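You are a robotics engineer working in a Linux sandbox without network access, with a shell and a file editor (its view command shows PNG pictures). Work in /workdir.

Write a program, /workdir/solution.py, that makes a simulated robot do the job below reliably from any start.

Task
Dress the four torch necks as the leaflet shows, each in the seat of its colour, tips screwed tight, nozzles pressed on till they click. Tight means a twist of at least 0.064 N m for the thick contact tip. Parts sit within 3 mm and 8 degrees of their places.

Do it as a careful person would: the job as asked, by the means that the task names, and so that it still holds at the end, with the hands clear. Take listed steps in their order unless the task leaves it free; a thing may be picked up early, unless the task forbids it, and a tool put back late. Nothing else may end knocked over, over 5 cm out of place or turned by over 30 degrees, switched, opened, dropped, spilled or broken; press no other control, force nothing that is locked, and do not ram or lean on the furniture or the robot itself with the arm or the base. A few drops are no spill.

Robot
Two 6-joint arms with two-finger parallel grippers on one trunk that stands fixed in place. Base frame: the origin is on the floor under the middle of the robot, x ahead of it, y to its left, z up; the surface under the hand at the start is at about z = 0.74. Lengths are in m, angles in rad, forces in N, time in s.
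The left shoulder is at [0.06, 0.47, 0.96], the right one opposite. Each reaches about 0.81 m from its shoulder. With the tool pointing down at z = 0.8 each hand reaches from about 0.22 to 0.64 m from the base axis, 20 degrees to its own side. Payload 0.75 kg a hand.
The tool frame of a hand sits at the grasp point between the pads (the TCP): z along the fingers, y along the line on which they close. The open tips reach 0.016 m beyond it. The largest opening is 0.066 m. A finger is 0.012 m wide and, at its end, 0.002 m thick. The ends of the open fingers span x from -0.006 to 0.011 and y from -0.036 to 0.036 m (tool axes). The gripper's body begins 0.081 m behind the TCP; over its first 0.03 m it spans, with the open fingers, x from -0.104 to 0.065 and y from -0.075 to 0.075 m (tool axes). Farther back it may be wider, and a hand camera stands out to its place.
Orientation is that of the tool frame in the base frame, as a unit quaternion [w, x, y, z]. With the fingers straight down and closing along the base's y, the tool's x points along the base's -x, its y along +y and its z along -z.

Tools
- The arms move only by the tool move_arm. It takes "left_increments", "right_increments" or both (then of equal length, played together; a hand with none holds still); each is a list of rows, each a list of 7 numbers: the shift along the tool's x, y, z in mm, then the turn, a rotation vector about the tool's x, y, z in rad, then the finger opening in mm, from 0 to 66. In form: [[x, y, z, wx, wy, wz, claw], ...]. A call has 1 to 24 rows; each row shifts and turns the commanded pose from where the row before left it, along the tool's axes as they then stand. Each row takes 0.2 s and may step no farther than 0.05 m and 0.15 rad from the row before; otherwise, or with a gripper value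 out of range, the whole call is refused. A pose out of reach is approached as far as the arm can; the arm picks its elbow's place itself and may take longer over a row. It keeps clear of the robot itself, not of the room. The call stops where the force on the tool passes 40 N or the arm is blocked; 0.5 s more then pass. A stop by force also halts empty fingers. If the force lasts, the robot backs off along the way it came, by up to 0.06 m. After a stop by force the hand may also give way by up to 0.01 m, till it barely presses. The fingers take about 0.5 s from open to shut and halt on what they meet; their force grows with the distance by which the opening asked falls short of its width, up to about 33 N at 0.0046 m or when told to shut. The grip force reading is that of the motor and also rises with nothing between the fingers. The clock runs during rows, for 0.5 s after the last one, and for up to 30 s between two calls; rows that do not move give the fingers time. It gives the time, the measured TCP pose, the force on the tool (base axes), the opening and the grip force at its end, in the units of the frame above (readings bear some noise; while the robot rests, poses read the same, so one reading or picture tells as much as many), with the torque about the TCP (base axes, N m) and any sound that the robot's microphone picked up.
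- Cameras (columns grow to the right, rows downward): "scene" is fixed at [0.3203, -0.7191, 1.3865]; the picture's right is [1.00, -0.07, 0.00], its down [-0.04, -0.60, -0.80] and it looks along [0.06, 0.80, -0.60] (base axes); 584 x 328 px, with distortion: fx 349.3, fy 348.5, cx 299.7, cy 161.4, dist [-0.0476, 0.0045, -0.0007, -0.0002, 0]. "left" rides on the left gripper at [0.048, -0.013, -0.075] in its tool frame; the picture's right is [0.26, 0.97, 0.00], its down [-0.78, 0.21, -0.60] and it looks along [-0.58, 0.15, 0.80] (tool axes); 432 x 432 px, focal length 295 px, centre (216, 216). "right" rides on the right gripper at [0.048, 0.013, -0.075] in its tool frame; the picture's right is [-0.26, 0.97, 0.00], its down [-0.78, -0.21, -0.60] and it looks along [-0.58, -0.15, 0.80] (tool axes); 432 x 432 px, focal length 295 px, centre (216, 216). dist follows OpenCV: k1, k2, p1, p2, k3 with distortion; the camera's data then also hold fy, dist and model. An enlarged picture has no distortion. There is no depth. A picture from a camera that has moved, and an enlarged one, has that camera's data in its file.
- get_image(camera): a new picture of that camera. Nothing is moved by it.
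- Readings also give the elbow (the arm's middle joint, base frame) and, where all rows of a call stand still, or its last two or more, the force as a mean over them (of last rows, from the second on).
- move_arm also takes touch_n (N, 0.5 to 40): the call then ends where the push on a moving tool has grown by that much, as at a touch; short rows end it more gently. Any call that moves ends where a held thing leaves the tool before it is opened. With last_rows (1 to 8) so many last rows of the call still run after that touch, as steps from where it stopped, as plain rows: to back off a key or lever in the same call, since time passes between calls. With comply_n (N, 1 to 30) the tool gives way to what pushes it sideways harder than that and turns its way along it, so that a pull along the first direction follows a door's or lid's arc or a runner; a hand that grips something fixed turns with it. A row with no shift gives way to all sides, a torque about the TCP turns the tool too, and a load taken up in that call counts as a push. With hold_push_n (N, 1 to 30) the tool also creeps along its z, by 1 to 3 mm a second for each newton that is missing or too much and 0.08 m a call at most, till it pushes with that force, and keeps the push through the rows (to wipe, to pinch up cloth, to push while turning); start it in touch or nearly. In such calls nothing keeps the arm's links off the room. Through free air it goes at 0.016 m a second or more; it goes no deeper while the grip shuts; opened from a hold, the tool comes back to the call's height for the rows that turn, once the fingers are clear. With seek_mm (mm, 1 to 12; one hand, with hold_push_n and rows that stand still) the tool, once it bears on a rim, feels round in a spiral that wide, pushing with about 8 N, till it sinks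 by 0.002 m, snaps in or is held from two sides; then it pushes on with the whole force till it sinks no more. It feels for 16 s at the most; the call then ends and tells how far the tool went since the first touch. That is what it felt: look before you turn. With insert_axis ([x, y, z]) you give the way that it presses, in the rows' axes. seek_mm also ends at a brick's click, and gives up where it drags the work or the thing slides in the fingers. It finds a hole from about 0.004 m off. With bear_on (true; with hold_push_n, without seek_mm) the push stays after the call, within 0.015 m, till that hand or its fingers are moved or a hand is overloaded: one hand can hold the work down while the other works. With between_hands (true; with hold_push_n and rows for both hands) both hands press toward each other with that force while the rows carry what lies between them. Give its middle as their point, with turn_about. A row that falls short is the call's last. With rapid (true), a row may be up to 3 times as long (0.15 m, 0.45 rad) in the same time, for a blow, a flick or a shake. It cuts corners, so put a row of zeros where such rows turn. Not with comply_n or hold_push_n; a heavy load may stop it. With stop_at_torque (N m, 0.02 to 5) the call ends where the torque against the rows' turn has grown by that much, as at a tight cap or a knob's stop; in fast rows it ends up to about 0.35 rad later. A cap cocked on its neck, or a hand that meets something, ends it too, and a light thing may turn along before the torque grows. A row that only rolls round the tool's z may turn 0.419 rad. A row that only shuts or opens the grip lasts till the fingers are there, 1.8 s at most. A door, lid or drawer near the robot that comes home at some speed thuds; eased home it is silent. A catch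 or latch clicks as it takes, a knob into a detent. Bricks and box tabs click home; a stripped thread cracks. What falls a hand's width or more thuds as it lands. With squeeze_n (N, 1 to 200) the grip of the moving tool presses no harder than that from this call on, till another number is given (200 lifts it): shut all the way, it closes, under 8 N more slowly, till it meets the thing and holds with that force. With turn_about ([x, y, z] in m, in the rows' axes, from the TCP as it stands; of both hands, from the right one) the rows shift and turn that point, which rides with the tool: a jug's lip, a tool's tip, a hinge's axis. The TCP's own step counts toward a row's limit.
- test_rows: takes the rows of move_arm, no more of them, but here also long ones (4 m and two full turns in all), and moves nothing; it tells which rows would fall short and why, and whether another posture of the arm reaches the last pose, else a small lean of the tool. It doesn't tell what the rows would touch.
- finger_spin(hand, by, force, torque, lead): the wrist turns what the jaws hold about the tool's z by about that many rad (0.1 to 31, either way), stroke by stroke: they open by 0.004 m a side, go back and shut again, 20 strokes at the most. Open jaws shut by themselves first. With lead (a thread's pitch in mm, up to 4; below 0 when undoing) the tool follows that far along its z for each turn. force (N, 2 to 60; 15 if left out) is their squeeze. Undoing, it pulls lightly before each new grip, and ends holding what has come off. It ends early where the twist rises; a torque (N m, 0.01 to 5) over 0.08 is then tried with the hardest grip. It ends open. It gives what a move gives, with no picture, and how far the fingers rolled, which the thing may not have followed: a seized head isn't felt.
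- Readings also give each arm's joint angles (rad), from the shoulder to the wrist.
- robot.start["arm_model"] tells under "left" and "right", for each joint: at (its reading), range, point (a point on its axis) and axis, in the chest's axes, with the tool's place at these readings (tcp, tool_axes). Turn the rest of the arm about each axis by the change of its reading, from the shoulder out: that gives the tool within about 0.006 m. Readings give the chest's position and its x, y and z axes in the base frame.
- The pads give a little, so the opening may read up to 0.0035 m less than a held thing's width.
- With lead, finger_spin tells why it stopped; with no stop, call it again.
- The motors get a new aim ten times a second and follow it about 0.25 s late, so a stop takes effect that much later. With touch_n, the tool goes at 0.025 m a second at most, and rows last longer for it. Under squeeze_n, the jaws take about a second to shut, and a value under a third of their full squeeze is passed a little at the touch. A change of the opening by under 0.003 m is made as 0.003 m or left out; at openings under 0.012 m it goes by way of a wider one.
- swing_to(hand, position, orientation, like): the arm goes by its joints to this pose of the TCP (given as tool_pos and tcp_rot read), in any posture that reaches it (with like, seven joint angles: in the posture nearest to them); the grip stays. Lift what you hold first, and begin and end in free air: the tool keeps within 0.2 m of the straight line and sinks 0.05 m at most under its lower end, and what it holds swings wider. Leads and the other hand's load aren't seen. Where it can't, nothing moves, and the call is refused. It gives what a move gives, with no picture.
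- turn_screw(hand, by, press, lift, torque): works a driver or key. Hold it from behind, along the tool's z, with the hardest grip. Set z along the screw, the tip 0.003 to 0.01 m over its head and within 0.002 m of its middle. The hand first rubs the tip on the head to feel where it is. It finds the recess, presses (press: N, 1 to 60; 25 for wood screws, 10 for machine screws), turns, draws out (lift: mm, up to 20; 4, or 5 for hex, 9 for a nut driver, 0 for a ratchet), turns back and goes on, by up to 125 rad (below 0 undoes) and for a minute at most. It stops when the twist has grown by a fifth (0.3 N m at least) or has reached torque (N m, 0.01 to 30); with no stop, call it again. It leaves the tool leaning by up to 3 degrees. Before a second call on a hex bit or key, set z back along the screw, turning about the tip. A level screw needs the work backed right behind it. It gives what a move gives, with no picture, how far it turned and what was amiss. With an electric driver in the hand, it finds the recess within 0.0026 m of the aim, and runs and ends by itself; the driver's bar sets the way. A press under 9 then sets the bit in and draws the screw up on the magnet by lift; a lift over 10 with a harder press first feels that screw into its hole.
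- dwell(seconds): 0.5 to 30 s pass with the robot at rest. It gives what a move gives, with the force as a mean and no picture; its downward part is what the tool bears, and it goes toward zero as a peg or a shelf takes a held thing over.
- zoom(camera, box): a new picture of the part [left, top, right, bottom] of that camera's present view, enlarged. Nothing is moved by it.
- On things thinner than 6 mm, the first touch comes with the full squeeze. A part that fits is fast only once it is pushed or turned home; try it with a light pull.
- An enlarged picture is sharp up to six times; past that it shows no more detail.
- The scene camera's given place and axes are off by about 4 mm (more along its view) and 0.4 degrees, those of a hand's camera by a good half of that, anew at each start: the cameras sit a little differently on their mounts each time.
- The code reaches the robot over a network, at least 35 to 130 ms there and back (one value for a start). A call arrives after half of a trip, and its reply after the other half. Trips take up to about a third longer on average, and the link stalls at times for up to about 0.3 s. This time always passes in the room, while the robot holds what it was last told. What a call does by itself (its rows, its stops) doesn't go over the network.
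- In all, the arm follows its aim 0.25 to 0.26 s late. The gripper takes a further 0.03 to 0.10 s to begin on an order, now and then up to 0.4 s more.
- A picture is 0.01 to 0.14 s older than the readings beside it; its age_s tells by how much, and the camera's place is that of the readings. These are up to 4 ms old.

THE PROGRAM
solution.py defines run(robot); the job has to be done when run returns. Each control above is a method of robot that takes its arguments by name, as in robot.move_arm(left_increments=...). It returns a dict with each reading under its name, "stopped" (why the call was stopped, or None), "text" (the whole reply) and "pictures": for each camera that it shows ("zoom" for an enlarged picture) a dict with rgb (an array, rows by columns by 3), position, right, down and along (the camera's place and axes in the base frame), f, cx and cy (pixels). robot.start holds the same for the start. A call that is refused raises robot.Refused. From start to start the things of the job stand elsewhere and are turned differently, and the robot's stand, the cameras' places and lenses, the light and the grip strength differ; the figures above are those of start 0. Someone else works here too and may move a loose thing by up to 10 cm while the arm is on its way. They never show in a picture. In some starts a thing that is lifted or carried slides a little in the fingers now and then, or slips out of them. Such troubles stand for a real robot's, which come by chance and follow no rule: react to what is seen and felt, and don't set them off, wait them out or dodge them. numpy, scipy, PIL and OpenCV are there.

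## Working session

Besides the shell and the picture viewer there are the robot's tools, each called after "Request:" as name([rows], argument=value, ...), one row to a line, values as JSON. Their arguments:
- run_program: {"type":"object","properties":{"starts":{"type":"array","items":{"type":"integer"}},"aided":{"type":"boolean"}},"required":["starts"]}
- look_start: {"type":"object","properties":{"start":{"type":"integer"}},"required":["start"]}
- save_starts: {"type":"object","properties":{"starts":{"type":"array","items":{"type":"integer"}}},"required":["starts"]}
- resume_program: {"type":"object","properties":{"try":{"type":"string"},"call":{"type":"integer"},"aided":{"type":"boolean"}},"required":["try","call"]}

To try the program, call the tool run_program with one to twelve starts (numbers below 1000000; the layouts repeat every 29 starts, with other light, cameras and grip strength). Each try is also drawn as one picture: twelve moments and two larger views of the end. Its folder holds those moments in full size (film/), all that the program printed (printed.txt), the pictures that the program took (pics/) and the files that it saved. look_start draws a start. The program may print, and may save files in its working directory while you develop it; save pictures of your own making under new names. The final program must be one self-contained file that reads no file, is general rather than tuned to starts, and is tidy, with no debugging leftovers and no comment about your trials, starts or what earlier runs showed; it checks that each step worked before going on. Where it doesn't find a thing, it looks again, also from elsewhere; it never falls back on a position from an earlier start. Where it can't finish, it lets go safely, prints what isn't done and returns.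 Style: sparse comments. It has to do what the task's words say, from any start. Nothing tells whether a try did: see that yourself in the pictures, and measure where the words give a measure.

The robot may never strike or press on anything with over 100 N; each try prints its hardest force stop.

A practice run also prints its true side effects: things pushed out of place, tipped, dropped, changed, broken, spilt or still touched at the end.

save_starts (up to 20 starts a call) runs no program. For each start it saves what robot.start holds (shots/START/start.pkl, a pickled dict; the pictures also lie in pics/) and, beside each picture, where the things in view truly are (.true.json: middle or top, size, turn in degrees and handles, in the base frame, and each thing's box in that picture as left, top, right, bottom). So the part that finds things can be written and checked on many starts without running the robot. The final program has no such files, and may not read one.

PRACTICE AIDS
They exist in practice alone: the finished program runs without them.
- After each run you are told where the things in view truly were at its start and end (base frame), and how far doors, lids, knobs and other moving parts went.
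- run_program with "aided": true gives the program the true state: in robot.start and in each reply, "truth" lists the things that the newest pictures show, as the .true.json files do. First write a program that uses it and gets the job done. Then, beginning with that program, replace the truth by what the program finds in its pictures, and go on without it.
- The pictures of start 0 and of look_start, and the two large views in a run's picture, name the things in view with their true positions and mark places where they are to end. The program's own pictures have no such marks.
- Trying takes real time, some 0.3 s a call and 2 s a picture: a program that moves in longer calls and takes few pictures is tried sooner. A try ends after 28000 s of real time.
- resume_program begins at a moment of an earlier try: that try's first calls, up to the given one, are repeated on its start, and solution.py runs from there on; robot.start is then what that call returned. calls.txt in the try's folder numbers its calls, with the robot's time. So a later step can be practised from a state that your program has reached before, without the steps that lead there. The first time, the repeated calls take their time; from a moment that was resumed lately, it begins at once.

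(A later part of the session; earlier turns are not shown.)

```bash
cd /workdir && cat src/parts.py src/world.py src/shapes.py src/kin.py
```

```text
def fit_shape(shape, sights, place, spread, reaches, extra=None):
    """Fits place(x) to the part's edges. A sight is a view, its camera's pose and a test for hidden points.

    Reaches are in mm. Gives the pose, the share of edge points found where expected, and their number.
    """
    x, share, count = np.zeros(len(spread)), 0, 0
    for reach in reaches:
        found, T, count = [], place(x), 0
        for view, camera, hidden in sights:
            eye = camera[:3, 3]
            pixel = np.linalg.norm(apply(T, shape.length / 2 * EZ) - eye) / view.f[0]
            E = shape.edges(apply(inv(T), eye), max(0.001, 1.5 * pixel))
            if extra:
                E = np.vstack([E, extra(apply(inv(T), eye))])
            W = moved(T, E)
            seen = view.free(view.project(W[:, :3], camera), hidden is None)
            if hidden:
                seen &= ~hidden(W[:, :3], eye)
            i, uv, n = view.find_edges(W[seen], max(1.5, 1e-3 * reach / pixel), camera, False)
            found.append((view, camera, E[seen][i, :3], uv, n, max(0.6 * pixel, 2e-4, 3e-4 * reach) / pixel))
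            count += seen.sum()
        if sum(len(f[2]) for f in found) < 8:
            return T, 0, count

        def residuals(y):
            P = place(y)
            return np.concatenate([((v.project(apply(P, X), c) - uv) * n).sum(1) / s for v, c, X, uv, n, s in found])
        x, r, _ = solve(residuals, x, spread, 0, 1, 3)
        share = (np.abs(r) < 1.3).sum() / count
    return place(x), share, count


def support(fit):
    """How many more edge points a fit has found than chance would."""
    return (fit[1] - 0.35) * fit[2]


def fit_on_table(shape, T, sights, reaches=(4, 2, 1, 0.5), rolled=True):
    """Fits a part's place and turn, with its height and lean kept; a lying one is tried from several starts."""
    middle, upright = apply(T, shape.length / 2 * EZ), abs(T[2, 2]) > 0.8
    pivot = apply(T, 0.056 * EZ) if shape is NOZZLE else middle

    def fit(along, aside, yaw):
        def place(x):
            return pose(rz(yaw + x[2]), pivot + (x[0], x[1], 0) + along * T[:3, 2] + aside * np.cross(EZ, T[:3, 2])) @ shifted(T, -pivot)
        return fit_shape(shape, sights, place, [0.006, 0.006, 1e-6 if upright else 0.3], reaches)
    starts = [(0, 0, 0), (-0.006, 0, 0), (0.006, 0, 0), (0, 0, -0.2), (0, 0, 0.2), (0, 0, -0.4), (0, 0, 0.4)]
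    starts += [(0, aside, 0) for aside in (-0.006, 0.006, -0.012, 0.012)] * rolled
    return max((fit(*start) for start in starts[:1 if upright else None]), key=support)


def foot_edges(eye):
    """The outline of a neck's foot, a box with rounded edges."""
    E = box_outline((-0.0059, -0.0079, 0.001), (0.0059, 0.0079, 0.019), eye, WARM, (18, 22, 20))
    E = E[E[:, 2] < 0.0185]
    out = np.cross(E[:, 3:6], E[:, :3] - eye)
    E[:, 6:9] = out / np.linalg.norm(out, axis=1)[:, None] * np.sign((out * E[:, 6:9]).sum(1))[:, None]
    E[:, :3] += 0.001 * E[:, 6:9]
    return E[~behind_post(E[:, :3], eye, (0, 0), 0.0146, 0.0196, 0.027)]


def fit_in_hand(shape, T, views, reaches, spread=0.004, extra=None):
    """Fits a held part's pose in the tool frame; the pads keep it near their middle plane."""
    sights = [(v, v.arm.mount, lambda X, eye, v=v: behind_fingers(X, eye, v.opening)) for v in views]
    pivot = apply(T, np.clip(apply(inv(T), 0.008 * EZ)[2], 0, shape.length) * EZ)
    across = unit(np.cross(T[:3, 2], EY + 1e-6 * EX))

    def place(x):
        R = rot(x[3] * EY) @ rot(x[4] * across) @ rot(x[5] * T[:3, 2])
        return pose(p=pivot + x[:3]) @ pose(R) @ shifted(T, -pivot)
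    return fit_shape(shape, sights, place, [spread, 0.001, spread, 25 * spread, 0.04, 0.2 if extra else 1e-6], reaches, extra)


class Stack:
    """The upper end of a neck with what is on it, to be fitted as one."""

    length = 0.24

    def __init__(self, parts):
        self.parts = [(t.shape, pose(p=LEVELS[t.shape][2] * EZ)) for t in parts]

    def edges(self, eye, pitch):
        E = []
        for shape, T in self.parts:
            own = moved(T, shape.edges(eye - T[:3, 3], pitch))
            hidden = [other.covers(P, own[:, :3], eye) for other, P in self.parts if other is not shape]
            E.append(own[~np.any(hidden + [own[:, 2] < 0.078], 0)])
        return np.vstack(E)


class Socket:
    """The mouth of an empty seat and its label, in the frame of a neck that stands in it."""

    length = 2 * FOOT

    @staticmethod
    def edges(eye, pitch):
        mouth, label = FOOT * EZ, LABELS[0] - SEATS[0] + FOOT * EZ
        return np.vstack([rect_edge(mouth, 0.0075, 0.0097, DARK, 14, 16), rect_edge(label, 0.0076, 0.0201, DARK, 6, 16),
                          rect_edge(label, 0.0057, 0.0182, BRIGHT, 6, 16)])


def fit_shifted(shape, T, sights, spread, reaches=(3, 1.5, 0.8, 0.5)):
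    return fit_shape(shape, sights, lambda x: shifted(T, x), spread, reaches)


def find_foot(T, view):
    """Turns a held neck about its length until its foot matches the picture."""
    def match(P):
        E = moved(P, foot_edges(apply(inv(P), view.arm.mount[:3, 3])))
        i, uv, n = view.find_edges(E, 5, view.arm.mount, False)
        return np.exp(-((view.project(E[i, :3], view.arm.mount) - uv) * n).sum(1) ** 2 / 18).sum() / len(E)
    return max(T @ pose(rz(np.arange(0, np.pi, 0.07))), key=match)


def sight(world, view, skip=()):
    """A view with its camera's pose and a test for the points of the world that it cannot show."""
    tool, held = view.T @ inv(view.arm.mount), view.arm.held

    def hidden(X, eye):
        out = world.hidden(X, eye, skip) | behind_fingers(apply(inv(tool), X), apply(inv(tool), eye), view.opening)
        return out | held.shape.covers(tool @ held.T, X, eye) if held else out
    return view, view.T, hidden


class Setback(Exception):
    """A move or a check has failed; the job goes on from what can then be seen."""


class Station:
    """A seat or a pocket; T is the pose of a neck that stands in it."""

    def __init__(self, place, is_seat):
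        self.T, self.is_seat, self.colour = pose(p=place), is_seat, None

    def __repr__(self):
        return f"the {self.colour} seat" if self.is_seat else "the holder"


class Thing:
    """A part: T is its pose in the world, or in the tool frame while it is held."""

    def __init__(self, shape, T, station=None):
        self.shape, self.T, self.station = shape, T, station
        self.colour, self.home, self.clicked, self.proud = None, False, False, 0
        self.turn_known = shape not in (NECK, TIP)

    def __repr__(self):
        return f"{self.colour or ''} {self.shape.name}".strip()

    @property
    def middle(self):
        return apply(self.T, self.shape.length / 2 * EZ)

    @property
    def upright(self):
        return abs(self.T[2, 2]) > 0.8


def box_distance(X, lo, hi):
    d = np.maximum(lo - X, X - hi)
    return np.sqrt((np.maximum(d, 0) ** 2).sum(-1)) + np.minimum(d.max(-1), 0)


def corners(lo, hi):
    return np.column_stack(combinations(*zip(lo, hi)))


class Leaflet:
    """A wedge whose front leans back from the y axis of T, between two values of y."""

    def __init__(self, T, lo, hi, slope=1.05, height=0.27):
        self.T, self.span = T, (lo, hi)
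        run = height / np.tan(slope)
        self.corners = apply(T, [(x, y, z) for y in self.span for x, z in ((0, 0), (run, height), (2 * run, 0))])
        self.planes = ConvexHull(self.corners).equations

    def distance(self, X):
        return (X @ self.planes[:, :3].T + self.planes[:, 3]).max(-1)


class World:
    def __init__(self):
        self.boxes = [RAIL, RAIL_LUGS, TIP_REST, HOLDER] + NEIGHBOURS
        self.leaflet = Leaflet(pose(p=(0.085, 0, TABLE)), -0.5, 0.6)
        self.seats = [Station(p - FOOT * EZ, True) for p in SEATS]
        self.pockets = [Station(p, False) for p in POCKETS]
        self.things = [Thing(NECK, s.T, s) for s in self.pockets]
        # Things that were not found where expected, and those of them that are still kept clear of.
        self.ghosts, self.phantoms = [], []
        self.daring = 0

    @contextlib.contextmanager
    def dare(self, daring):
        """Plans with smaller margins, from 0 to 1: loose things may be nudged, and joints go near their limits."""
        self.daring = daring
        try:
            yield
        finally:
            self.daring = 0

    def stack(self, station):
        return [t for t in self.things if t.station is station]

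    def loose(self, shape=None):
        return [t for t in self.things if t.station is None and shape in (None, t.shape)]

    def missing(self, shape):
        return len(self.seats) - sum(t.shape is shape for t in self.things)

    def gaps(self, X, skip=(), floor=TABLE, within=0.035):
        """The distance of each point from the floor and all things; exact up to within."""
        flat = np.reshape(X, (-1, 3))
        out = np.minimum(flat[:, 2] - floor, within)
        i = np.flatnonzero(flat[:, 0] > self.leaflet.corners[:, 0].min() - within)
        out[i] = np.minimum(out[i], self.leaflet.distance(flat[i]))
        low = np.flatnonzero(flat[:, 2] < 0.92 + within)
        P, d = flat[low], out[low]
        x, y, z = P.T.copy()

        def near(lo, hi):
            return np.flatnonzero((z < hi[2] + within) & (y > lo[1] - within) & (y < hi[1] + within)
                                  & (x > lo[0] - within) & (x < hi[0] + within))
        for lo, hi in self.boxes:
            i = near(lo, hi)
            d[i] = np.minimum(d[i], box_distance(P[i], lo, hi))
        for t in self.things + self.phantoms:
            if t not in skip:
                ends = np.array([t.T[:3, 3], t.T[:3, 3] + t.shape.length * t.T[:3, 2]])
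                i = near(ends.min(0) - t.shape.radius, ends.max(0) + t.shape.radius)
                if len(i):
                    d[i] = np.minimum(d[i], t.shape.distance((P[i] - t.T[:3, 3]) @ t.T[:3, :3]) + 0.007 * self.daring * (t.station is None))
        out[low] = d
        return out.reshape(np.shape(X)[:-1])

    def hidden(self, X, eye, skip=()):
        out = behind_box(X, eye, *RAIL) | behind_box(X, eye, *HOLDER) | behind_box(X, eye, *TIP_REST)
        if not len(X):
            return out
        centre = X.mean(0)
        ray, size = unit(centre - eye), np.linalg.norm(X - centre, axis=1).max()
        for t in self.things:
            if t not in skip and np.linalg.norm(np.cross(t.middle - eye, ray)) < size + t.shape.length:
                out |= t.shape.covers(t.T, X, eye)
        return out


# The world frame has the base's heights, its origin under the middle of the rail and y along the rail.
TABLE = 0.74
RAIL_TOP = 0.7715
RAIL = np.array([(-0.035, -0.145, TABLE), (0.035, 0.145, RAIL_TOP)])
TIP_REST = np.array([(-0.1289, -0.0949, TABLE), (-0.1011, 0.0949, 0.7516)])
HOLDER = np.array([(-0.1997, 0.2176, TABLE), (0.0797, 0.2725, 0.7628)])
RAIL_LUGS = np.array([(-0.012, -0.167, TABLE), (0.012, 0.167, 0.749)])
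NEIGHBOURS = [np.array([(-0.3, -1, TABLE), (0.6, -0.44, 0.88)]), np.array([(-0.3, 0.46, TABLE), (0.6, 1, 0.85)])]
WORK_AREA = np.array([(-0.279, -0.357), (0.29, 0.42)])
LEAFLET_WIDTH = 0.42
POCKETS = np.array([(0.07 * i - 0.165, 0.245, 0.7436) for i in range(4)])
SEATS = np.array([(0, 0.072 * (1.5 - i), RAIL_TOP) for i in range(4)])
LABELS = SEATS + (-0.0254, 0, 0.0006)
FOOT = 0.0197


def fixture_edges(eye):
    E = [box_outline(*TIP_REST, eye, COLOURED, (6, 24, 3)), box_outline(*HOLDER, eye, DARK, (24, 6, 3), False),
         rect_edge((0, 0, RAIL_TOP), *RAIL[1, :2], ANY, 8, 20)]
    for i in range(4):
        E += [rect_edge(LABELS[i], 0.0076, 0.0201, DARK, 3, 7), rect_edge(LABELS[i], 0.0057, 0.0182, BRIGHT, 3, 7),
              rect_edge(SEATS[i], 0.0075, 0.0097, DARK, 4, 4),
              circle_edge(np.array((-0.115, 0.048 * (1.5 - i), TIP_REST[1, 2])), 0.004, DARK, 10)]
    return np.vstack(E)


class Shape:
    """A body of revolution about z, with the origin at its lower end. Sizes are given in mm.

    profile: corners (r, z, look of the face that follows), round the section with the body on the left;
    posts: cylinders (r, z0, z1) that enclose it; marks: circles (r, z, outward r, outward z, look) on its faces.
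    """

    def __init__(self, name, profile, posts, marks=()):
        self.name = name
        self.corners = 1e-3 * np.array([p[:2] for p in profile], float)
        self.looks = [p[2] for p in profile]
        self.posts = 1e-3 * np.array(posts, float)
        self.marks = marks
        self.radius, self.length = self.corners.max(0)
        d = np.roll(self.corners, -1, 0) - self.corners
        self.normals = np.column_stack([d[:, 1], -d[:, 0]]) / np.linalg.norm(d, axis=1)[:, None]
        section = np.zeros((int(self.length * 1e4) + 12, int(self.radius * 1e4) + 12), np.uint8)
        cv2.fillPoly(section, [np.round(self.corners * 1e4 + (0, 5)).astype(np.int32)], 1)
        self.section = cv2.erode(section, np.ones((5, 5), np.uint8))
        self.shell = np.vstack([circle_edge(z * EZ, r, 0, 12)[:, :3] for r, z0, z1 in self.posts
                                for z in np.linspace(z0, z1, int((z1 - z0) / 0.009) + 2)])

    def distance(self, P):
        rho, z = np.hypot(P[..., 0], P[..., 1]), P[..., 2]
        out = np.inf
        for r, z0, z1 in self.posts:
            a, b = rho - r, np.maximum(z0 - z, z - z1)
            out = np.minimum(out, np.hypot(np.maximum(a, 0), np.maximum(b, 0)) + np.minimum(np.maximum(a, b), 0))
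        return out

    def covers(self, T, X, eye):
        P, e = apply(inv(T), X), apply(inv(T), eye)
        return np.any([behind_post(P, e, (0, 0), r + 0.0006, z0, z1) for r, z0, z1 in self.posts], 0)

    def hides(self, X, eye):
        d = eye - X
        steps = np.arange(0.001, np.hypot(self.length, 2 * self.radius), 0.001)
        P = X[:, None] + steps[:, None] * (d / np.linalg.norm(d, axis=1)[:, None])[:, None]
        rows = np.clip(P[..., 2] * 1e4 + 5, 0, len(self.section) - 1).astype(int)
        cols = np.minimum(np.hypot(P[..., 0], P[..., 1]) * 1e4, self.section.shape[1] - 1).astype(int)
        return self.section[rows, cols].any(1)

    def edges(self, eye, pitch):
        """The outline and the marks as seen from eye, in the body's frame."""
        E, far, side = [np.zeros((0, 10))], max(np.hypot(eye[0], eye[1]), 1e-6), np.arctan2(eye[1], eye[0])

        def ring(r, z, out, look):
            C = circle_edge(z * EZ, r, look, max(8, int(2 * np.pi * r / pitch)))
            radial = C[:, 6:9].copy()
            C[:, 6:9] = out[0] * radial + out[1] * EZ
            return C, lambda n: ((n[0] * radial + n[1] * EZ) * (eye - C[:, :3])).sum(1) > 0

        for k, ((r, z), n, look) in enumerate(zip(self.corners, self.normals, self.looks)):
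            (r1, z1), before = self.corners[(k + 1) % len(self.corners)], self.normals[k - 1]
            if look is not None and n[0] > 0.5 and z1 - z > 0.003:
                c = (r - (eye[2] - z) * n[1] / n[0]) / far
                for a in (side - np.arccos(c), side + np.arccos(c)) if abs(c) < 0.97 else ():
                    e = rz(a)[:, 0]
                    E.append(line_edge(r * e + z * EZ, r1 * e + z1 * EZ, e, look, int((z1 - z) / pitch) + 1))
            if look is not None and r > 0.002 and before[0] * n[1] - before[1] * n[0] > 0.3:
                C, facing = ring(r, z, before + n, look)
                E.append(C[facing(before) != facing(n)])
        for r, z, dr, dz, look in self.marks:
            C, facing = ring(1e-3 * r, 1e-3 * z, (dr, dz), look)
            E.append(C[facing((abs(dz), abs(dr)))])
        E = np.vstack(E)
        return E[~self.hides(E[:, :3], eye)]


NECK = Shape("neck", [(0, 0, None), (7, 0, None), (7, 19.9, None), (14, 19.9, ANY), (14, 26.9, ANY), (12, 29, ANY),
                      (12, 79, None), (14, 79, ANY), (14, 85, ANY), (10.5, 85, WARM), (10.5, 110.5, WARM),
                      (9, 112, WARM), (6.72, 112, WARM), (6.72, 133, WARM), (5.7, 134, WARM), (0, 134, None)],
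             [(11, 0, 20), (14, 20, 28), (12, 28, 79), (14, 79, 85), (10.5, 85, 112), (6.8, 112, 134)],
             [(10.5, 85.1, 0, -1, WARM), (5.7, 134, 1, 0, ANY), (4.8, 134, -1, 0, ANY), (14, 26.9, 1, 0, ANY),
              (12, 29.1, 0, -1, COLOURED)])
RING = Shape("ring", [(11.8, 0, WARM), (14.5, 0, WARM), (15, 0.5, WARM), (15, 9.5, WARM), (14.5, 10, WARM),
                      (11.8, 10, None), (11, 9.2, WARM), (11, 0.8, WARM)], [(15, 0, 10)])
DIFFUSER = Shape("diffuser", [(8, 0, ANY), (9.7, 0, ANY), (10.1, 0.4, ANY), (10.1, 18.7, BRIGHT), (9.7, 19.1, BRIGHT),
                              (8, 19.1, None), (7.2, 18.3, BRIGHT), (7.2, 0.8, None)], [(10.1, 0, 19)],
                 [(10.1, 18.75, 1, 0, BRIGHT), (7.4, 18.5, -1, 0, BRIGHT)])
TIP = Shape("tip", [(0, 0, None), (3.15, 0, WARM), (4, 1.6, None), (3.7, 2.2, WARM), (3.7, 8.5, None), (6, 8.5, WARM),
                    (6, 26.7, WARM), (3.5, 34.5, WARM), (0, 34.5, None)], [(4, 0, 8.5), (6, 8.5, 28), (5, 28, 34.5)])
NOZZLE = Shape("nozzle", [(11.7, 0, None), (14, 0, ANY), (14, 46, WARM), (10, 67, WARM), (7.5, 67, None), (10.9, 46, None),
                          (10.9, 0.8, None)], [(14, 0, 52), (12.4, 52, 67)], [(14, 46, 0, -1, WARM)])


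# A finger's cross-sections in the tool frame: z, the range of x, the range of y beyond half the opening.
FINGER = 1e-3 * np.array([(16, -1.6, 8.4, 0, 2.2), (-20, -14, 17, 3.4, 18.5), (-38, -25, 27, 5.2, 27), (-52, -29, 30, 6.5, 28),
                          (-70, -21, 21, 7, 28)])
# Boxes of the right gripper's body: slide, camera, bracket, wrist.
BODY = 1e-3 * np.array([[(-25, -76, -100), (25, 76, -70)], [(25, 0, -92), (62, 27, -68)],
                        [(-105, -26, -130), (-25, 26, -81)], [(-36, -32, -215), (28, 32, -100)]])


def finger_corners(opening, side, sections=FINGER):
    return np.array([(x, side * (opening / 2 + y), z) for z, x0, x1, y0, y1 in sections for x in (x0, x1) for y in (y0, y1)])


def finger_edges(opening):
    E = []
    for s in (-1, 1):
        a, b, c, d, e = 1e-3 * np.array([(8, 0, 16.1), (-1.2, 0, 16.1), (-21.1, 5.4, -40), (8.9, 3.4, 14), (16, 17.5, -20)]) \
            * (1, s, 1) + (0, s * opening / 2, 0)
        E += [line_edge(a, b, (0, -s, 1), DARK, 8), line_edge(b, c, (-1, -s, 0), DARK, 24),
              line_edge(d, e, (1, 0.3 * s, 0.5), DARK, 18)]
    return np.vstack(E)


def grid(*ranges):
    """Points on the faces of a box, given as (from, to, largest step) for each axis."""
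    axes = [np.linspace(a, b, int(np.ceil(abs(b - a) / step)) + 1) for a, b, step in ranges]
    P = np.stack(np.meshgrid(*axes, indexing="ij"), -1)
    skin = np.ones(P.shape[:3], bool)
    skin[1:-1, 1:-1, 1:-1] = False
    return P[skin]


def finger_shell():
    P = []
    for z in 1e-3 * np.array([16, 13, 9, 5, 0, -6, -13, -20, -28, -36, -44, -52, -61]):
        x0, x1, y0, y1 = (np.interp(-z, -FINGER[:, 0], FINGER[:, k]) for k in (1, 2, 3, 4))
        x0, x1 = min(x0, -0.004), max(x1, 0.011)
        step = 0.0052 if z > -0.001 else 0.011
        xs, ys = np.linspace(x0, x1, int((x1 - x0) / step) + 2), np.linspace(y0, y1, int((y1 - y0) / step) + 2)
        P += [(x, y, z) for x in xs for y in ys if x in (x0, x1) or y in (y0, y1)]
    return np.array(P)


FINGER_SHELL = finger_shell()
FINGER_PLANES = ConvexHull(finger_corners(0, 1)).equations
BODY_SHELL = np.vstack([grid(*[(a, b, 0.024 if lo[2] < -0.2 else 0.014) for a, b in zip(lo, hi)]) for lo, hi in BODY])


def gripper_shell(hand, opening):
    """Points on the gripper in the tool frame, and the room that each is to keep."""
    finger = FINGER_SHELL + opening / 2 * EY
    P = np.vstack([finger, finger * (1, -1, 1), BODY_SHELL * (1, 1 if hand == "right" else -1, 1)])
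    return P, np.clip(0.03 * (0.016 - P[:, 2]), 0, 0.003)


def behind_fingers(X, eye, opening, margin=0.0006):
    hidden = np.zeros(len(X), bool)
    for side in (-1, 1):
        a, b = (P * (1, side, 1) - opening / 2 * EY for P in (eye, X))
        start = FINGER_PLANES[:, :3] @ a + FINGER_PLANES[:, 3] - margin
        slope = (b - a) @ FINGER_PLANES[:, :3].T
        t = -start / np.where(np.abs(slope) < 1e-12, 1e-12, slope)
        hidden |= np.where(slope < 0, t, 0).max(1) < np.where(slope >= 0, t, 1).min(1)
    return hidden
import collections
import contextlib
import copy
import functools
import itertools

import numpy as np
import cv2
from scipy.optimize import linear_sum_assignment
from scipy.spatial import ConvexHull
from scipy.spatial.transform import Rotation

HANDS = ("left", "right")
SIGN = {"left": np.array([-1, 1, 1, -1, 1, -1.0]), "right": np.ones(6)}
SHOULDER = {"left": np.array([0.06, 0.47, 0.96]), "right": np.array([0.06, -0.47, 0.96])}
Q_LOW = np.array([-3.05, -1.81, 0.04, -3.05, -1.83, -3.05])
Q_HIGH = np.array([3.05, 1.22, 3.10, 3.05, 2.19, 3.05])
ELBOW_X, UPPER, FORE, HAND = 0.0595, 0.3, 0.3, 0.1998
EX, EY, EZ = np.eye(3)


def unit(v):
    return np.asarray(v, float) / np.linalg.norm(v, axis=-1, keepdims=True)


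def rot(v):
    return cv2.Rodrigues(np.asarray(v, float))[0]


def turn(a, i, j):
    R = np.zeros(np.shape(a) + (3, 3))
    R[..., i, i] = R[..., j, j] = np.cos(a)
    R[..., j, i] = np.sin(a)
    R[..., i, j] = -R[..., j, i]
    R[..., 3 - i - j, 3 - i - j] = 1
    return R


def rx(a):
    return turn(a, 1, 2)


def ry(a):
    return turn(a, 2, 0)


def rz(a):
    return turn(a, 0, 1)


def rotvec(R):
    return Rotation.from_matrix(R).as_rotvec()


def wrap(a, period=2 * np.pi):
    return (a + period / 2) % period - period / 2


def pose(R=np.eye(3), p=(0, 0, 0)):
    T = np.zeros(np.broadcast_shapes(np.shape(R)[:-2], np.shape(p)[:-1]) + (4, 4))
    T[..., :3, :3], T[..., :3, 3], T[..., 3, 3] = R, p, 1
    return T


def inv(T):
    R = np.swapaxes(T[..., :3, :3], -1, -2)
    return pose(R, -(R @ T[..., :3, 3:])[..., 0])


def apply(T, X):
    X = np.asarray(X, float)
    p = T[..., :3, 3]
    return X @ np.swapaxes(T[..., :3, :3], -1, -2) + (p if X.ndim == 1 else p[..., None, :])


def shifted(T, d):
    return pose(T[..., :3, :3], T[..., :3, 3] + d)


def backed(T, d):
    return shifted(T, -d * T[..., :3, 2])


def nudged(T, x):
    """T turned about its own origin by x[3:] and shifted by x[:3], in the outer axes."""
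    return pose(rot(x[3:6]) @ T[:3, :3], T[:3, 3] + x[:3])


def offset(A, B):
    """The nudge that takes pose A to pose B."""
    R = B[..., :3, :3] @ np.swapaxes(A[..., :3, :3], -1, -2)
    return np.concatenate([B[..., :3, 3] - A[..., :3, 3], rotvec(R)], -1)


def chain(hand, q):
    """Elbow, wrist, the axes of the six joints and the tool's pose."""
    q = np.moveaxis(np.asarray(q, float), -1, 0)
    base = rz(q[0])
    elbow = SHOULDER[hand] + base @ ry(q[1]) @ (ELBOW_X, 0, UPPER)
    fore = base @ ry(q[1] + q[2])
    wrist = elbow + fore[..., 2] * FORE
    rolled = fore @ rz(q[3])
    R = rolled @ ry(q[4]) @ rz(q[5])
    axes = base[..., 2], base[..., 1], base[..., 1], fore[..., 2], rolled[..., 1], R[..., 2]
    return elbow, wrist, axes, pose(R, wrist + R[..., 2] * HAND)


def fk(hand, q):
    return chain(hand, q)[3]


def jacobian(hand, q, point=(0, 0, 0)):
    """How a point of the tool moves with each joint."""
    elbow, wrist, axes, T = chain(hand, q)
    return np.cross(axes, apply(T, point) - np.array([SHOULDER[hand]] * 2 + [elbow] + [wrist] * 3)).T


def gravity_torques(hand, q):
    elbow, wrist, axes, T = chain(hand, q)
    upper, fore, tool = elbow - SHOULDER[hand], wrist - elbow, T[..., :3, :3] @ (-0.008, 0, 0.09)
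    moments = {4: 0.75 * tool, 2: 0.75 * tool + 1.175 * fore, 1: 0.75 * tool + 1.175 * fore + 2.03 * upper}
    out = np.zeros(np.shape(q))
    for j, m in moments.items():
        out[..., j] = 9.81 * (m[..., 0] * axes[j][..., 1] - m[..., 1] * axes[j][..., 0])
    return out


def ik(hand, T, flip):
    """Joints for a tool pose, with the wrist bent one way (flip = 1) or the other (-1); NaN beyond the arm's length."""
    w = T[..., :3, 3] - T[..., :3, 2] * HAND - SHOULDER[hand]
    a, lean = np.hypot(ELBOW_X, UPPER), np.arctan2(ELBOW_X, UPPER)
    c = ((w ** 2).sum(-1) - a * a - FORE ** 2) / (2 * a * FORE)
    bend = np.arccos(np.where(np.abs(c) < 1, c, np.nan))
    q0, q2 = np.arctan2(w[..., 1], w[..., 0]), bend + lean
    q1 = np.arctan2(np.hypot(w[..., 0], w[..., 1]), w[..., 2]) - np.arctan2(FORE * np.sin(bend), a + FORE * np.cos(bend)) - lean
    W = ry(-q1 - q2) @ rz(-q0) @ T[..., :3, :3]
    return np.stack([q0, q1, q2, np.arctan2(flip * W[..., 1, 2], flip * W[..., 0, 2]), flip * np.arccos(np.clip(W[..., 2, 2], -1, 1)),
                     np.arctan2(flip * W[..., 2, 1], -flip * W[..., 2, 0])], -1)


def ease(q):
    """From 0 at a joint limit or a singular posture to 1 well away from them; -1 out of reach."""
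    parts = [np.abs(q[..., 4]) / 0.5, (q[..., 2] - 0.42) / 0.45, np.minimum(q - Q_LOW, Q_HIGH - q).min(-1) / 0.4]
    return np.nan_to_num(np.minimum(np.min(parts, 0), 1), nan=-1)


def aim(azimuth, tilt, roll=0.0):
    """Tool axes: fingers down, leaned by tilt toward the azimuth, then rolled about their own length."""
    return rz(azimuth) @ ry(np.pi - tilt) @ rz(roll)


def combinations(*values):
    return [g.ravel() for g in np.meshgrid(*values, indexing="ij")]
```

```bash
cd /workdir && tail -n 20 src/job.py && sed -n 1,60p src/plan.py && cat src/dev.py && cat off.py
```

```text
    def report(self):
        undone = [f"the {shape.name} on {seat}" for shape in LEVELS for seat in self.world.seats
                  if not any(t.shape is shape and t.home and t.colour in (None, seat.colour) for t in self.world.stack(seat))]
        print("Not done: " + ", ".join(undone) if undone else "All four necks are dressed.")


OVERVIEW = [(-0.15, 0.27), (0.12, 0.3), (0.11, 0.02), (-0.15, 0.02), (-0.15, -0.23), (0.12, -0.23)]
CORNERS = [(-0.2, 0.36), (0, 0.35), (0.18, 0.3), (0.08, 0.14), (-0.08, 0.15), (-0.22, 0.12), (-0.22, -0.1), (-0.07, -0.05),
           (0.08, -0.08), (0.18, -0.27), (0, -0.27), (-0.2, -0.29)]


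def run(robot):
    job = Job(robot)
    try:
        job.get_bearings()
        job.work()
    except Setback as setback:
        print("giving up:", setback)
    job.wind_up()
    job.report()


def room(world, arm, q, opening=None, held=None, skip=(), floor=TABLE):
    """How much more room than needed the arm, and what it holds, has at each joint vector."""
    T = arm.model(q)
    P, keep = gripper_shell(arm.hand, arm.claw / 1e3 if opening is None else opening)
    keep = keep * (1 - 2 * world.daring)
    if held is not None:
        P, keep = np.vstack([P, apply(held.T, held.shape.shell)]), np.concatenate([keep, np.zeros(len(held.shape.shell))])
    elbow, wrist = (apply(arm.base(arm.errors), p) for p in chain(arm.hand, q)[:2])
    forearm = np.linspace(elbow, wrist, 7, axis=-2)
    return np.minimum((world.gaps(apply(T, P), skip, floor) - keep).min(-1), world.gaps(forearm, skip, within=0.08).min(-1) - 0.05)


def clear_of_trunk(hand, q):
    wrist, T = chain(hand, q)[1::2]
    P = np.concatenate([wrist[..., None, :], apply(T, [(-0.1, 0, -0.11), (0.06, 0, -0.08), (0, 0, 0)])], -2)
    return (P[..., 0] > 0.17).all(-1)


def exits(arm, q):
    """Postures a little away from q, higher or drawn back, the nearest first."""
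    T, lifted = arm.model(q), [q - a * np.eye(6)[1] for a in (0, 0.1, 0.2, 0.35, 0.5)]
    moves = (0, 0.05), (0, 0.1), (0, 0.17), (0.04, 0), (0.04, 0.06), (0.05, 0.13), (0.1, 0.05), (0.1, 0.15)
    drawn = [arm.reach(shifted(backed(T, back), up * EZ), np.sign(q[4])) for back, up in moves]
    return sorted(lifted + [p for p in drawn if ease(p) > 0.1 and np.abs(p - q).max() < 1], key=lambda p: np.abs(p - q).sum())


def route(world, arm, start, goal, margin=0.012):
    """Joint vectors that lead the arm clear of everything to goal, or None. On the way it keeps above all loose parts.

    Where an end has less room than the margin, the room has to grow with the distance from it.
    """
    ends = np.array([start, goal])

    def room_at(q):
        return room(world, arm, q, held=arm.held, floor=TABLE + 0.025)
    tight = room_at(ends) - 0.001

    @functools.cache
    def clear(a, b, growth):
        path = between(arm.hand, a, b, 0.012, 0.09)
        away = [np.abs(offset(fk(arm.hand, q), fk(arm.hand, path)) * (1, 1, 1, 0.1, 0.1, 0.1)).sum(1) for q in ends]
        need = np.minimum(margin, np.min(tight[:, None] + growth * np.array(away), 0))
        return all((room_at(path[k::4]) >= need[k::4]).all() for k in range(min(4, len(path))))

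    pairs = sorted(itertools.product(exits(arm, start), exits(arm, goal)), key=lambda pair: np.abs(ends - pair).sum())
    for growth, raised, (p, q) in itertools.product((0.15, 0.06, 0.015), (0, 0.3, 0.6), pairs):
        middle = (p + q) / 2 - raised * np.eye(6)[1]
        # The wrist passes its straight posture with all other joints at rest.
        over = [np.where(np.arange(6) == 4, 0.3 * np.sign(end[4]), middle) for end in (p, q) if p[4] * q[4] < 0]
        stops = [tuple(s) for s in [start, p] + (over or [middle] * (raised > 0)) + [q, goal]]
        legs = list(zip(stops, stops[1:]))
        if all(clear(a, b, growth) for a, b in legs[-1:] + legs[:-1]):
            return [np.array(b) for a, b in legs if a != b] or [goal]
    return None


def widest(world, arm, poses, flip, openings, skip):
    """The widest of these openings that leaves the fingers room at all the poses."""


import pickle, time, copy
np.set_printoptions(precision=4, suppress=True, linewidth=170)
LOG = []
_call = Link.call
def _logged(self, name, **k):
    r = _call(self, name, **k)
    LOG.append(None)
    if name not in ('get_image', 'zoom') and JOB is not None:
        hand = k.get('hand') or ('left' if 'left_increments' in k else 'right'); a = JOB.arms[hand == 'right']; self.now = r if 'clock' in r else self.now
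        rows = k.get(hand + '_increments', [])
        with open('moves.txt', 'a') as f:
            print('#%d %.1f %s n%d' % (len(LOG), r.get('clock', 0), hand[0], len(rows)), 'p', mm(a.T[:3, 3]), 'q', np.degrees(a.q).round(1), 'F', r.get(hand + '_ft_force'), 'M', r.get(hand + '_wrist_torque'),
                  'op', r.get(hand + '_opening'), r.get(hand + '_grip_force'), {x: y for x, y in k.items() if 'increments' not in x} or '', (r.get('stopped') or '')[:200],
                  *[l[:120] for l in r['text'].splitlines() if l.startswith('heard')], file=f)
        if 'seek_mm' in k or name != 'move_arm': open('moves.txt', 'a').write('    ' + ' | '.join(l for l in r['text'].splitlines() if not l.startswith(('left_', 'right_', 'chest', 'clock')))[:500] + '\n')
    return r
Link.call = _logged
VIEWS = []
_pic = Arm.picture
def _picture(self, *a, **k):
    v = _pic(self, *a, **k); v.call = len(LOG); v.hand = self.hand; return v
Arm.picture = _picture
def _vstate(self):
    d = {k: v for k, v in self.__dict__.items() if k not in ('rgb', 'blocked')}
    d['raw'] = np.clip(np.round(self.rgb / self.gain), 0, 255).astype(np.uint8); d['blk'] = np.packbits(self.blocked)
    if LIGHT[0]: d['raw'] = _key(d['raw'])
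    return d
import hashlib, glob
LIGHT = [False]; PICS = {}
def _key(raw): return hashlib.md5(np.ascontiguousarray(raw[100:110]).tobytes()).hexdigest()
def _vset(self, d):
    if isinstance(d['raw'], str): d['raw'] = cv2.imread(PICS[d['raw']])[..., ::-1] if d['raw'] in PICS else np.zeros((d['h'], d['w'], 3), np.uint8)
    self.__dict__.update(d); self.rgb = d['raw'].astype(np.float32) * d['gain']
    self.blocked = np.unpackbits(d['blk'])[:self.h * self.w].reshape(self.h, self.w)
View.__getstate__ = _vstate; View.__setstate__ = _vset
Link.__getstate__ = lambda s: {'now': {k: v for k, v in s.now.items() if k != 'pictures'}}
def plain(o):
    return o
def dump(name, obj):
    class P(pickle.Pickler):
        def reducer_override(self, o):
            if isinstance(o, type) and globals().get(o.__name__) is o and o.__module__ == __name__ :
                return eval, ('__import__("sys").modules["builtins"].DEVG[%r]' % o.__name__,)
            if isinstance(o, Shape):
                return eval, ('__import__("sys").modules["builtins"].DEVG[%r]' % o.name.upper(),)
            return NotImplemented
    with open(name, 'wb') as f: P(f).dump(obj)
World.ghosts = World.phantoms = []; World.daring = 0; Job.trouble = None
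import builtins; builtins.DEVG = globals()
def light(name, obj):
    LIGHT[0] = True; dump(name, obj); LIGHT[0] = False
def undump(name):
    d = os.path.dirname(name)
    if d not in PICS and 'state' not in name:
        PICS[d] = 1
        for f in glob.glob(d + '/pics/*.png'): PICS[_key(cv2.imread(f)[..., ::-1])] = f
    with open(name, 'rb') as f: return pickle.load(f)
def rep(a, T=None, tag=''):
    e = '' if T is None else 'err %s' % (offset(T, a.T) * [1e3, 1e3, 1e3, 57.3, 57.3, 57.3]).round(2)
    print(tag, a.hand[0], '#%d t %.1f' % (len(LOG), a.link.now['clock']), (a.T[:3, 3] * 1e3).round(1), e, 'F', a.reading('ft_force'), 'op', a.reading('opening'), a.reading('grip_force'))
def draw(v, E, s=1.0, col=(0, 255, 255), im=None, r=1.0):
    if im is None: im = cv2.resize(np.clip(v.rgb[..., ::-1], 0, 255).astype(np.uint8), None, fx=s, fy=s, interpolation=cv2.INTER_CUBIC)
    for p in v.project(E[:, :3]):
        if abs(p).max() < 2000: cv2.circle(im, (int((p[0] * s - .5) * 16), int((p[1] * s - .5) * 16)), int(16 * r), col, -1, cv2.LINE_AA, 4)
    return im

import sys, os, traceback
NOTES = None; JOB = None
def note(*a):
    global NOTES
    if JOB is None: return
    if NOTES is None: NOTES = open('notes.txt', 'a')
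    print('#%d %.0f' % (len(LOG), JOB.arms[0].link.now['clock']), *a, file=NOTES); NOTES.flush()
def mm(x, d=1): return (np.asarray(x) * 1e3).round(d)
def overlay(tag, shape, T, sights, extra=None):
    if JOB is None: return
    ims = []
    for v, cam, hid in sights[:2]:
        eye = cam[:3, 3]; E = shape.edges(apply(inv(T), eye), 0.002)
        if extra: E = np.vstack([E, extra(apply(inv(T), eye))])
        E = moved(T, E)
        if hid: E = E[~hid(E[:, :3], eye)]
        keep = v.T; v.T = cam; ims.append(draw(v, E, r=0.8)); v.T = keep
    cv2.imwrite('f%04d_%s.jpg' % (len(LOG), tag), np.hstack(ims), [1, 85])
    light('f%04d_%s.pkl' % (len(LOG), tag), (shape, T, [s[0] for s in sights], JOB.world))
def wrap_fn(name, after):
    f = globals()[name]
    def g(*a, **k):
        r = f(*a, **k); after(sys._getframe(1).f_code.co_name, r, *a, **k); return r
    globals()[name] = g
def _table(who, r, shape, T, sights, *a):
    if who != 'verified':
        note('  table', shape.name, '%.2f/%d' % r[1:], mm(offset(T, r[0])[[0, 1, 5]])); overlay('table%d' % (r[1] * 100), shape, r[0], sights)
def _hand(who, r, shape, T, views, reaches, spread=0, extra=None):
    W = views[0].arm.T @ r[0]
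    note('  hand', shape.name, '%.2f/%d' % r[1:], mm(offset(T, r[0])), 'yaw %.1f' % np.degrees(np.arctan2(W[1, 0], W[0, 0])) if extra else '')
    overlay('hand', shape, r[0], [(v, v.arm.mount, lambda X, eye, v=v: behind_fingers(X, eye, v.opening)) for v in views], extra)
BEST = [None]
def _shifted(who, r, shape, T, sights, *a):
    if who == '<genexpr>':
        if BEST[0] is None or BEST[0][0][1] < r[1]: BEST[0] = r, shape, sights
        return
    note('  ' + who, getattr(shape, 'name', 'target'), '%.2f/%d' % r[1:], mm(r[0][:3, 3] - T[:3, 3])); overlay(who, shape, r[0], sights)
wrap_fn('fit_on_table', _table); wrap_fn('fit_in_hand', _hand); wrap_fn('fit_shifted', _shifted)
def wrap_m(cls, name, before=None, after=None):
    f = getattr(cls, name)
    def g(self, *a, **k):
        if before: before(self, *a, **k)
        r = None
        try:
            r = f(self, *a, **k); return r
        finally:
            if after: after(self, r, *a, **k)
    g.__name__ = name; setattr(cls, name, g)
def deg(x): return np.degrees(x).round().astype(int)
def _hold(h): return '%s cost %.1f tilt %d az %d op %.0f skew %.1f q %s' % (h.arm.hand, h.cost, deg(np.arccos(-h.T[2, 2])), deg(np.arctan2(h.T[1, 2], h.T[0, 2])), h.opening * 1e3, h.skew, deg(h.arm.reach(h.T, h.flip)))
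FITS = []
wrap_fn('fit_shape', lambda who, r, *a, **k: who == 'fit' and FITS.append(r))
def _confirm(s, r, t, views):
    b = max(FITS[-(3 if t.shape is TIP else len(np.arange(LEVELS[t.shape][2], LEVELS[t.shape][0], 0.004))):], key=lambda f: (f[1] - 0.35) * f[2]); FITS.clear()
    note('  confirm' if r is not None else '  UNSEEN', t, '%.2f/%d' % b[1:], 'proud', mm(t.proud, 2), 'home', t.home); overlay('confirm', t.shape, b[0], [sight(s.world, v, [t]) for v in views])
def _state(s, *a):
    global JOB
    s.n = len(LOG); dump('state%04d.pkl' % len(LOG), s)
if 'Job' in globals():
    wrap_m(Worker, 'take', lambda s, t, h: note('TAKE', t, mm(t.middle, 0), _hold(h)), lambda s, r, t, h: note('  width', mm(h.arm.width)))
    wrap_m(Worker, 'push', lambda s, t, h, e: note('DRAG', t, mm(t.middle, 0), _hold(h), 'from', mm(apply(h.T, FINGERTIP), 0), 'to', mm(apply(e, FINGERTIP), 0)))
    wrap_m(Worker, 'inspect', lambda s, t: note('INSPECT', t, mm(t.middle, 0)))
    wrap_m(Worker, 'set_down', lambda s, a, w: note('SETDOWN', a.held))
    wrap_m(Worker, 'let_go', lambda s, a, T, st=None: note('  letgo', mm(T[:3, 3], 0), 'err', mm((a.T @ a.held.T)[:3, 3] - T[:3, 3]), 'op', a.reading('opening'), 'clicks', a.clicks))
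    wrap_m(Worker, 'put', lambda s, a, st, az, f: note('PUT', a.held, st, a.hand, 'az', deg(az), 'q', deg(a.reach(st.T @ pose(rz(az), LEVELS[a.held.shape][2] * EZ) @ inv(a.held.T), f))))
    wrap_m(Worker, 'press_again', lambda s, t: note('PRESS', t, t.station))
    wrap_m(Worker, 'screw', lambda s, t: note('SCREW', t.station))
    wrap_m(Worker, 'measure', None, _confirm)
    wrap_m(Worker, 'travel', None, lambda s, r, a, g: np.abs(a.q - g).max() > 0.08 and note('  travel missed', deg(g), deg(a.q)))
    wrap_m(Arm, 'sink', None, lambda a, r, p, m, d: note('  sink', mm(apply(a.T, p) - m), 'F', a.reading('ft_force'), 'op', a.reading('opening')))
    wrap_m(Arm, 'seek', lambda a: setattr(a, 'p0', (a.T @ a.held.T)[:3, 3]), lambda a, r: note('  seek', mm((a.T @ a.held.T)[:3, 3] - a.p0) if a.held else '', 'F', a.reading('ft_force')))
    wrap_m(Arm, 'fit_mount', None, lambda a, r, v: note('mount', a.hand, len(v), r, mm(offset(a.given_mount, a.mount))))
    wrap_m(Job, 'take_sight', lambda s, v, sp: setattr(v, 'T0', v.T), lambda s, r, v, sp: note('  sight', r, '%d/%.2f' % getattr(v, 'quality', (0, 0)), mm([np.linalg.norm(x) for x in np.split(offset(v.T0, v.T), 2)])))
    wrap_m(Job, 'survey', lambda s, *a: a and dump('views.pkl', list(a[0])), lambda s, r, *a: note('SURVEY', [(t.shape.name[0], *mm(t.middle[:2], 0).astype(int).tolist()) for t in s.world.loose()], 'leaflet', mm(s.world.leaflet.T[:2, 3], 0)))
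    wrap_m(Job, 'recover', lambda s: note('RECOVER'))
    for n in ('clear_corners', 'next_neck', 'next_part'): wrap_m(Job, n, _state)
    wrap_m(Job, '__init__', lambda s, r: None, lambda s, r, rb: globals().__setitem__('JOB', s))
    def _sb(self, *a):
        Exception.__init__(self, *a); note('!! SETBACK', *a, '<', *[f.name for f in traceback.extract_stack()[-9:-1] if f.name != 'g'][::-1][:5])
    Setback.__init__ = _sb
def resumed(robot, path):
    global JOB
    JOB = j = undump(path); link = j.arms[0].link; link.robot = robot; link.now = robot.start; LOG[:] = [None] * j.n
    return j
import numpy as np,cv2,pickle,sys
exec(open('/workdir/lib.py').read())
from mont import mont
def facing(v,X,half,hz,res):
    """rectify onto the vertical plane through X that faces the camera"""
    d=X-v.T[:3,3]; U=unit(np.cross(d,EZ))
    us=np.arange(-half,half,res); zs=np.arange(hz[1],hz[0],-res)
    P=X*(1,1,0)+us[None,:,None]*U+zs[:,None,None]*EZ
    im=np.clip(v.sample(v.rgb,v.project(P),cv2.BORDER_CONSTANT),0,255).astype('u1')[...,::-1].copy()
    for t in np.arange(-np.floor(half/.002),half/.002)*.002:
        k=int(round((t+half)/res)); big=round(t*1000)%10==0; cv2.line(im,(k,0),(k,12 if big else 6),(0,255,255))
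        if big: cv2.putText(im,'%d'%round(t*1000),(k-8,24),0,0.35,(0,255,255))
    for t in np.arange(np.ceil(hz[0]/.002),hz[1]/.002)*.002:
        k=int(round((hz[1]-t)/res)); big=round(t*1000)%10==0; cv2.line(im,(0,k),(12 if big else 6,k),(0,255,255))
        if big: cv2.putText(im,'%d'%round(t*1000),(13,k+3),0,0.35,(0,255,255))
    return im
def img(v,s=1): return draw(v,np.zeros((0,10)),s)
def flat(v,X,yaw,hu,hv,res):
    U=rz(yaw)[:,0]; V=rz(yaw)[:,1]
    us=np.arange(-hu,hu,res); vs=np.arange(hv,-hv,-res)
    P=X+us[None,:,None]*U+vs[:,None,None]*V
    im=np.clip(v.sample(v.rgb,v.project(P),cv2.BORDER_CONSTANT),0,255).astype('u1')[...,::-1].copy()
    for t in np.arange(-np.floor(hu/.001),hu/.001)*.001:
        k=int(round((t+hu)/res)); big=round(t*1000)%5==0; cv2.line(im,(k,0),(k,12 if big else 6),(0,255,255))
        if big: cv2.putText(im,'%d'%round(t*1000),(k-8,24),0,0.35,(0,255,255))
    for t in np.arange(-np.floor(hv/.001),hv/.001)*.001:
        k=int(round((hv-t)/res)); big=round(t*1000)%5==0; cv2.line(im,(0,k),(12 if big else 6,k),(0,255,255))
        if big: cv2.putText(im,'%d'%round(t*1000),(13,k+3),0,0.35,(0,255,255))
    return im
```

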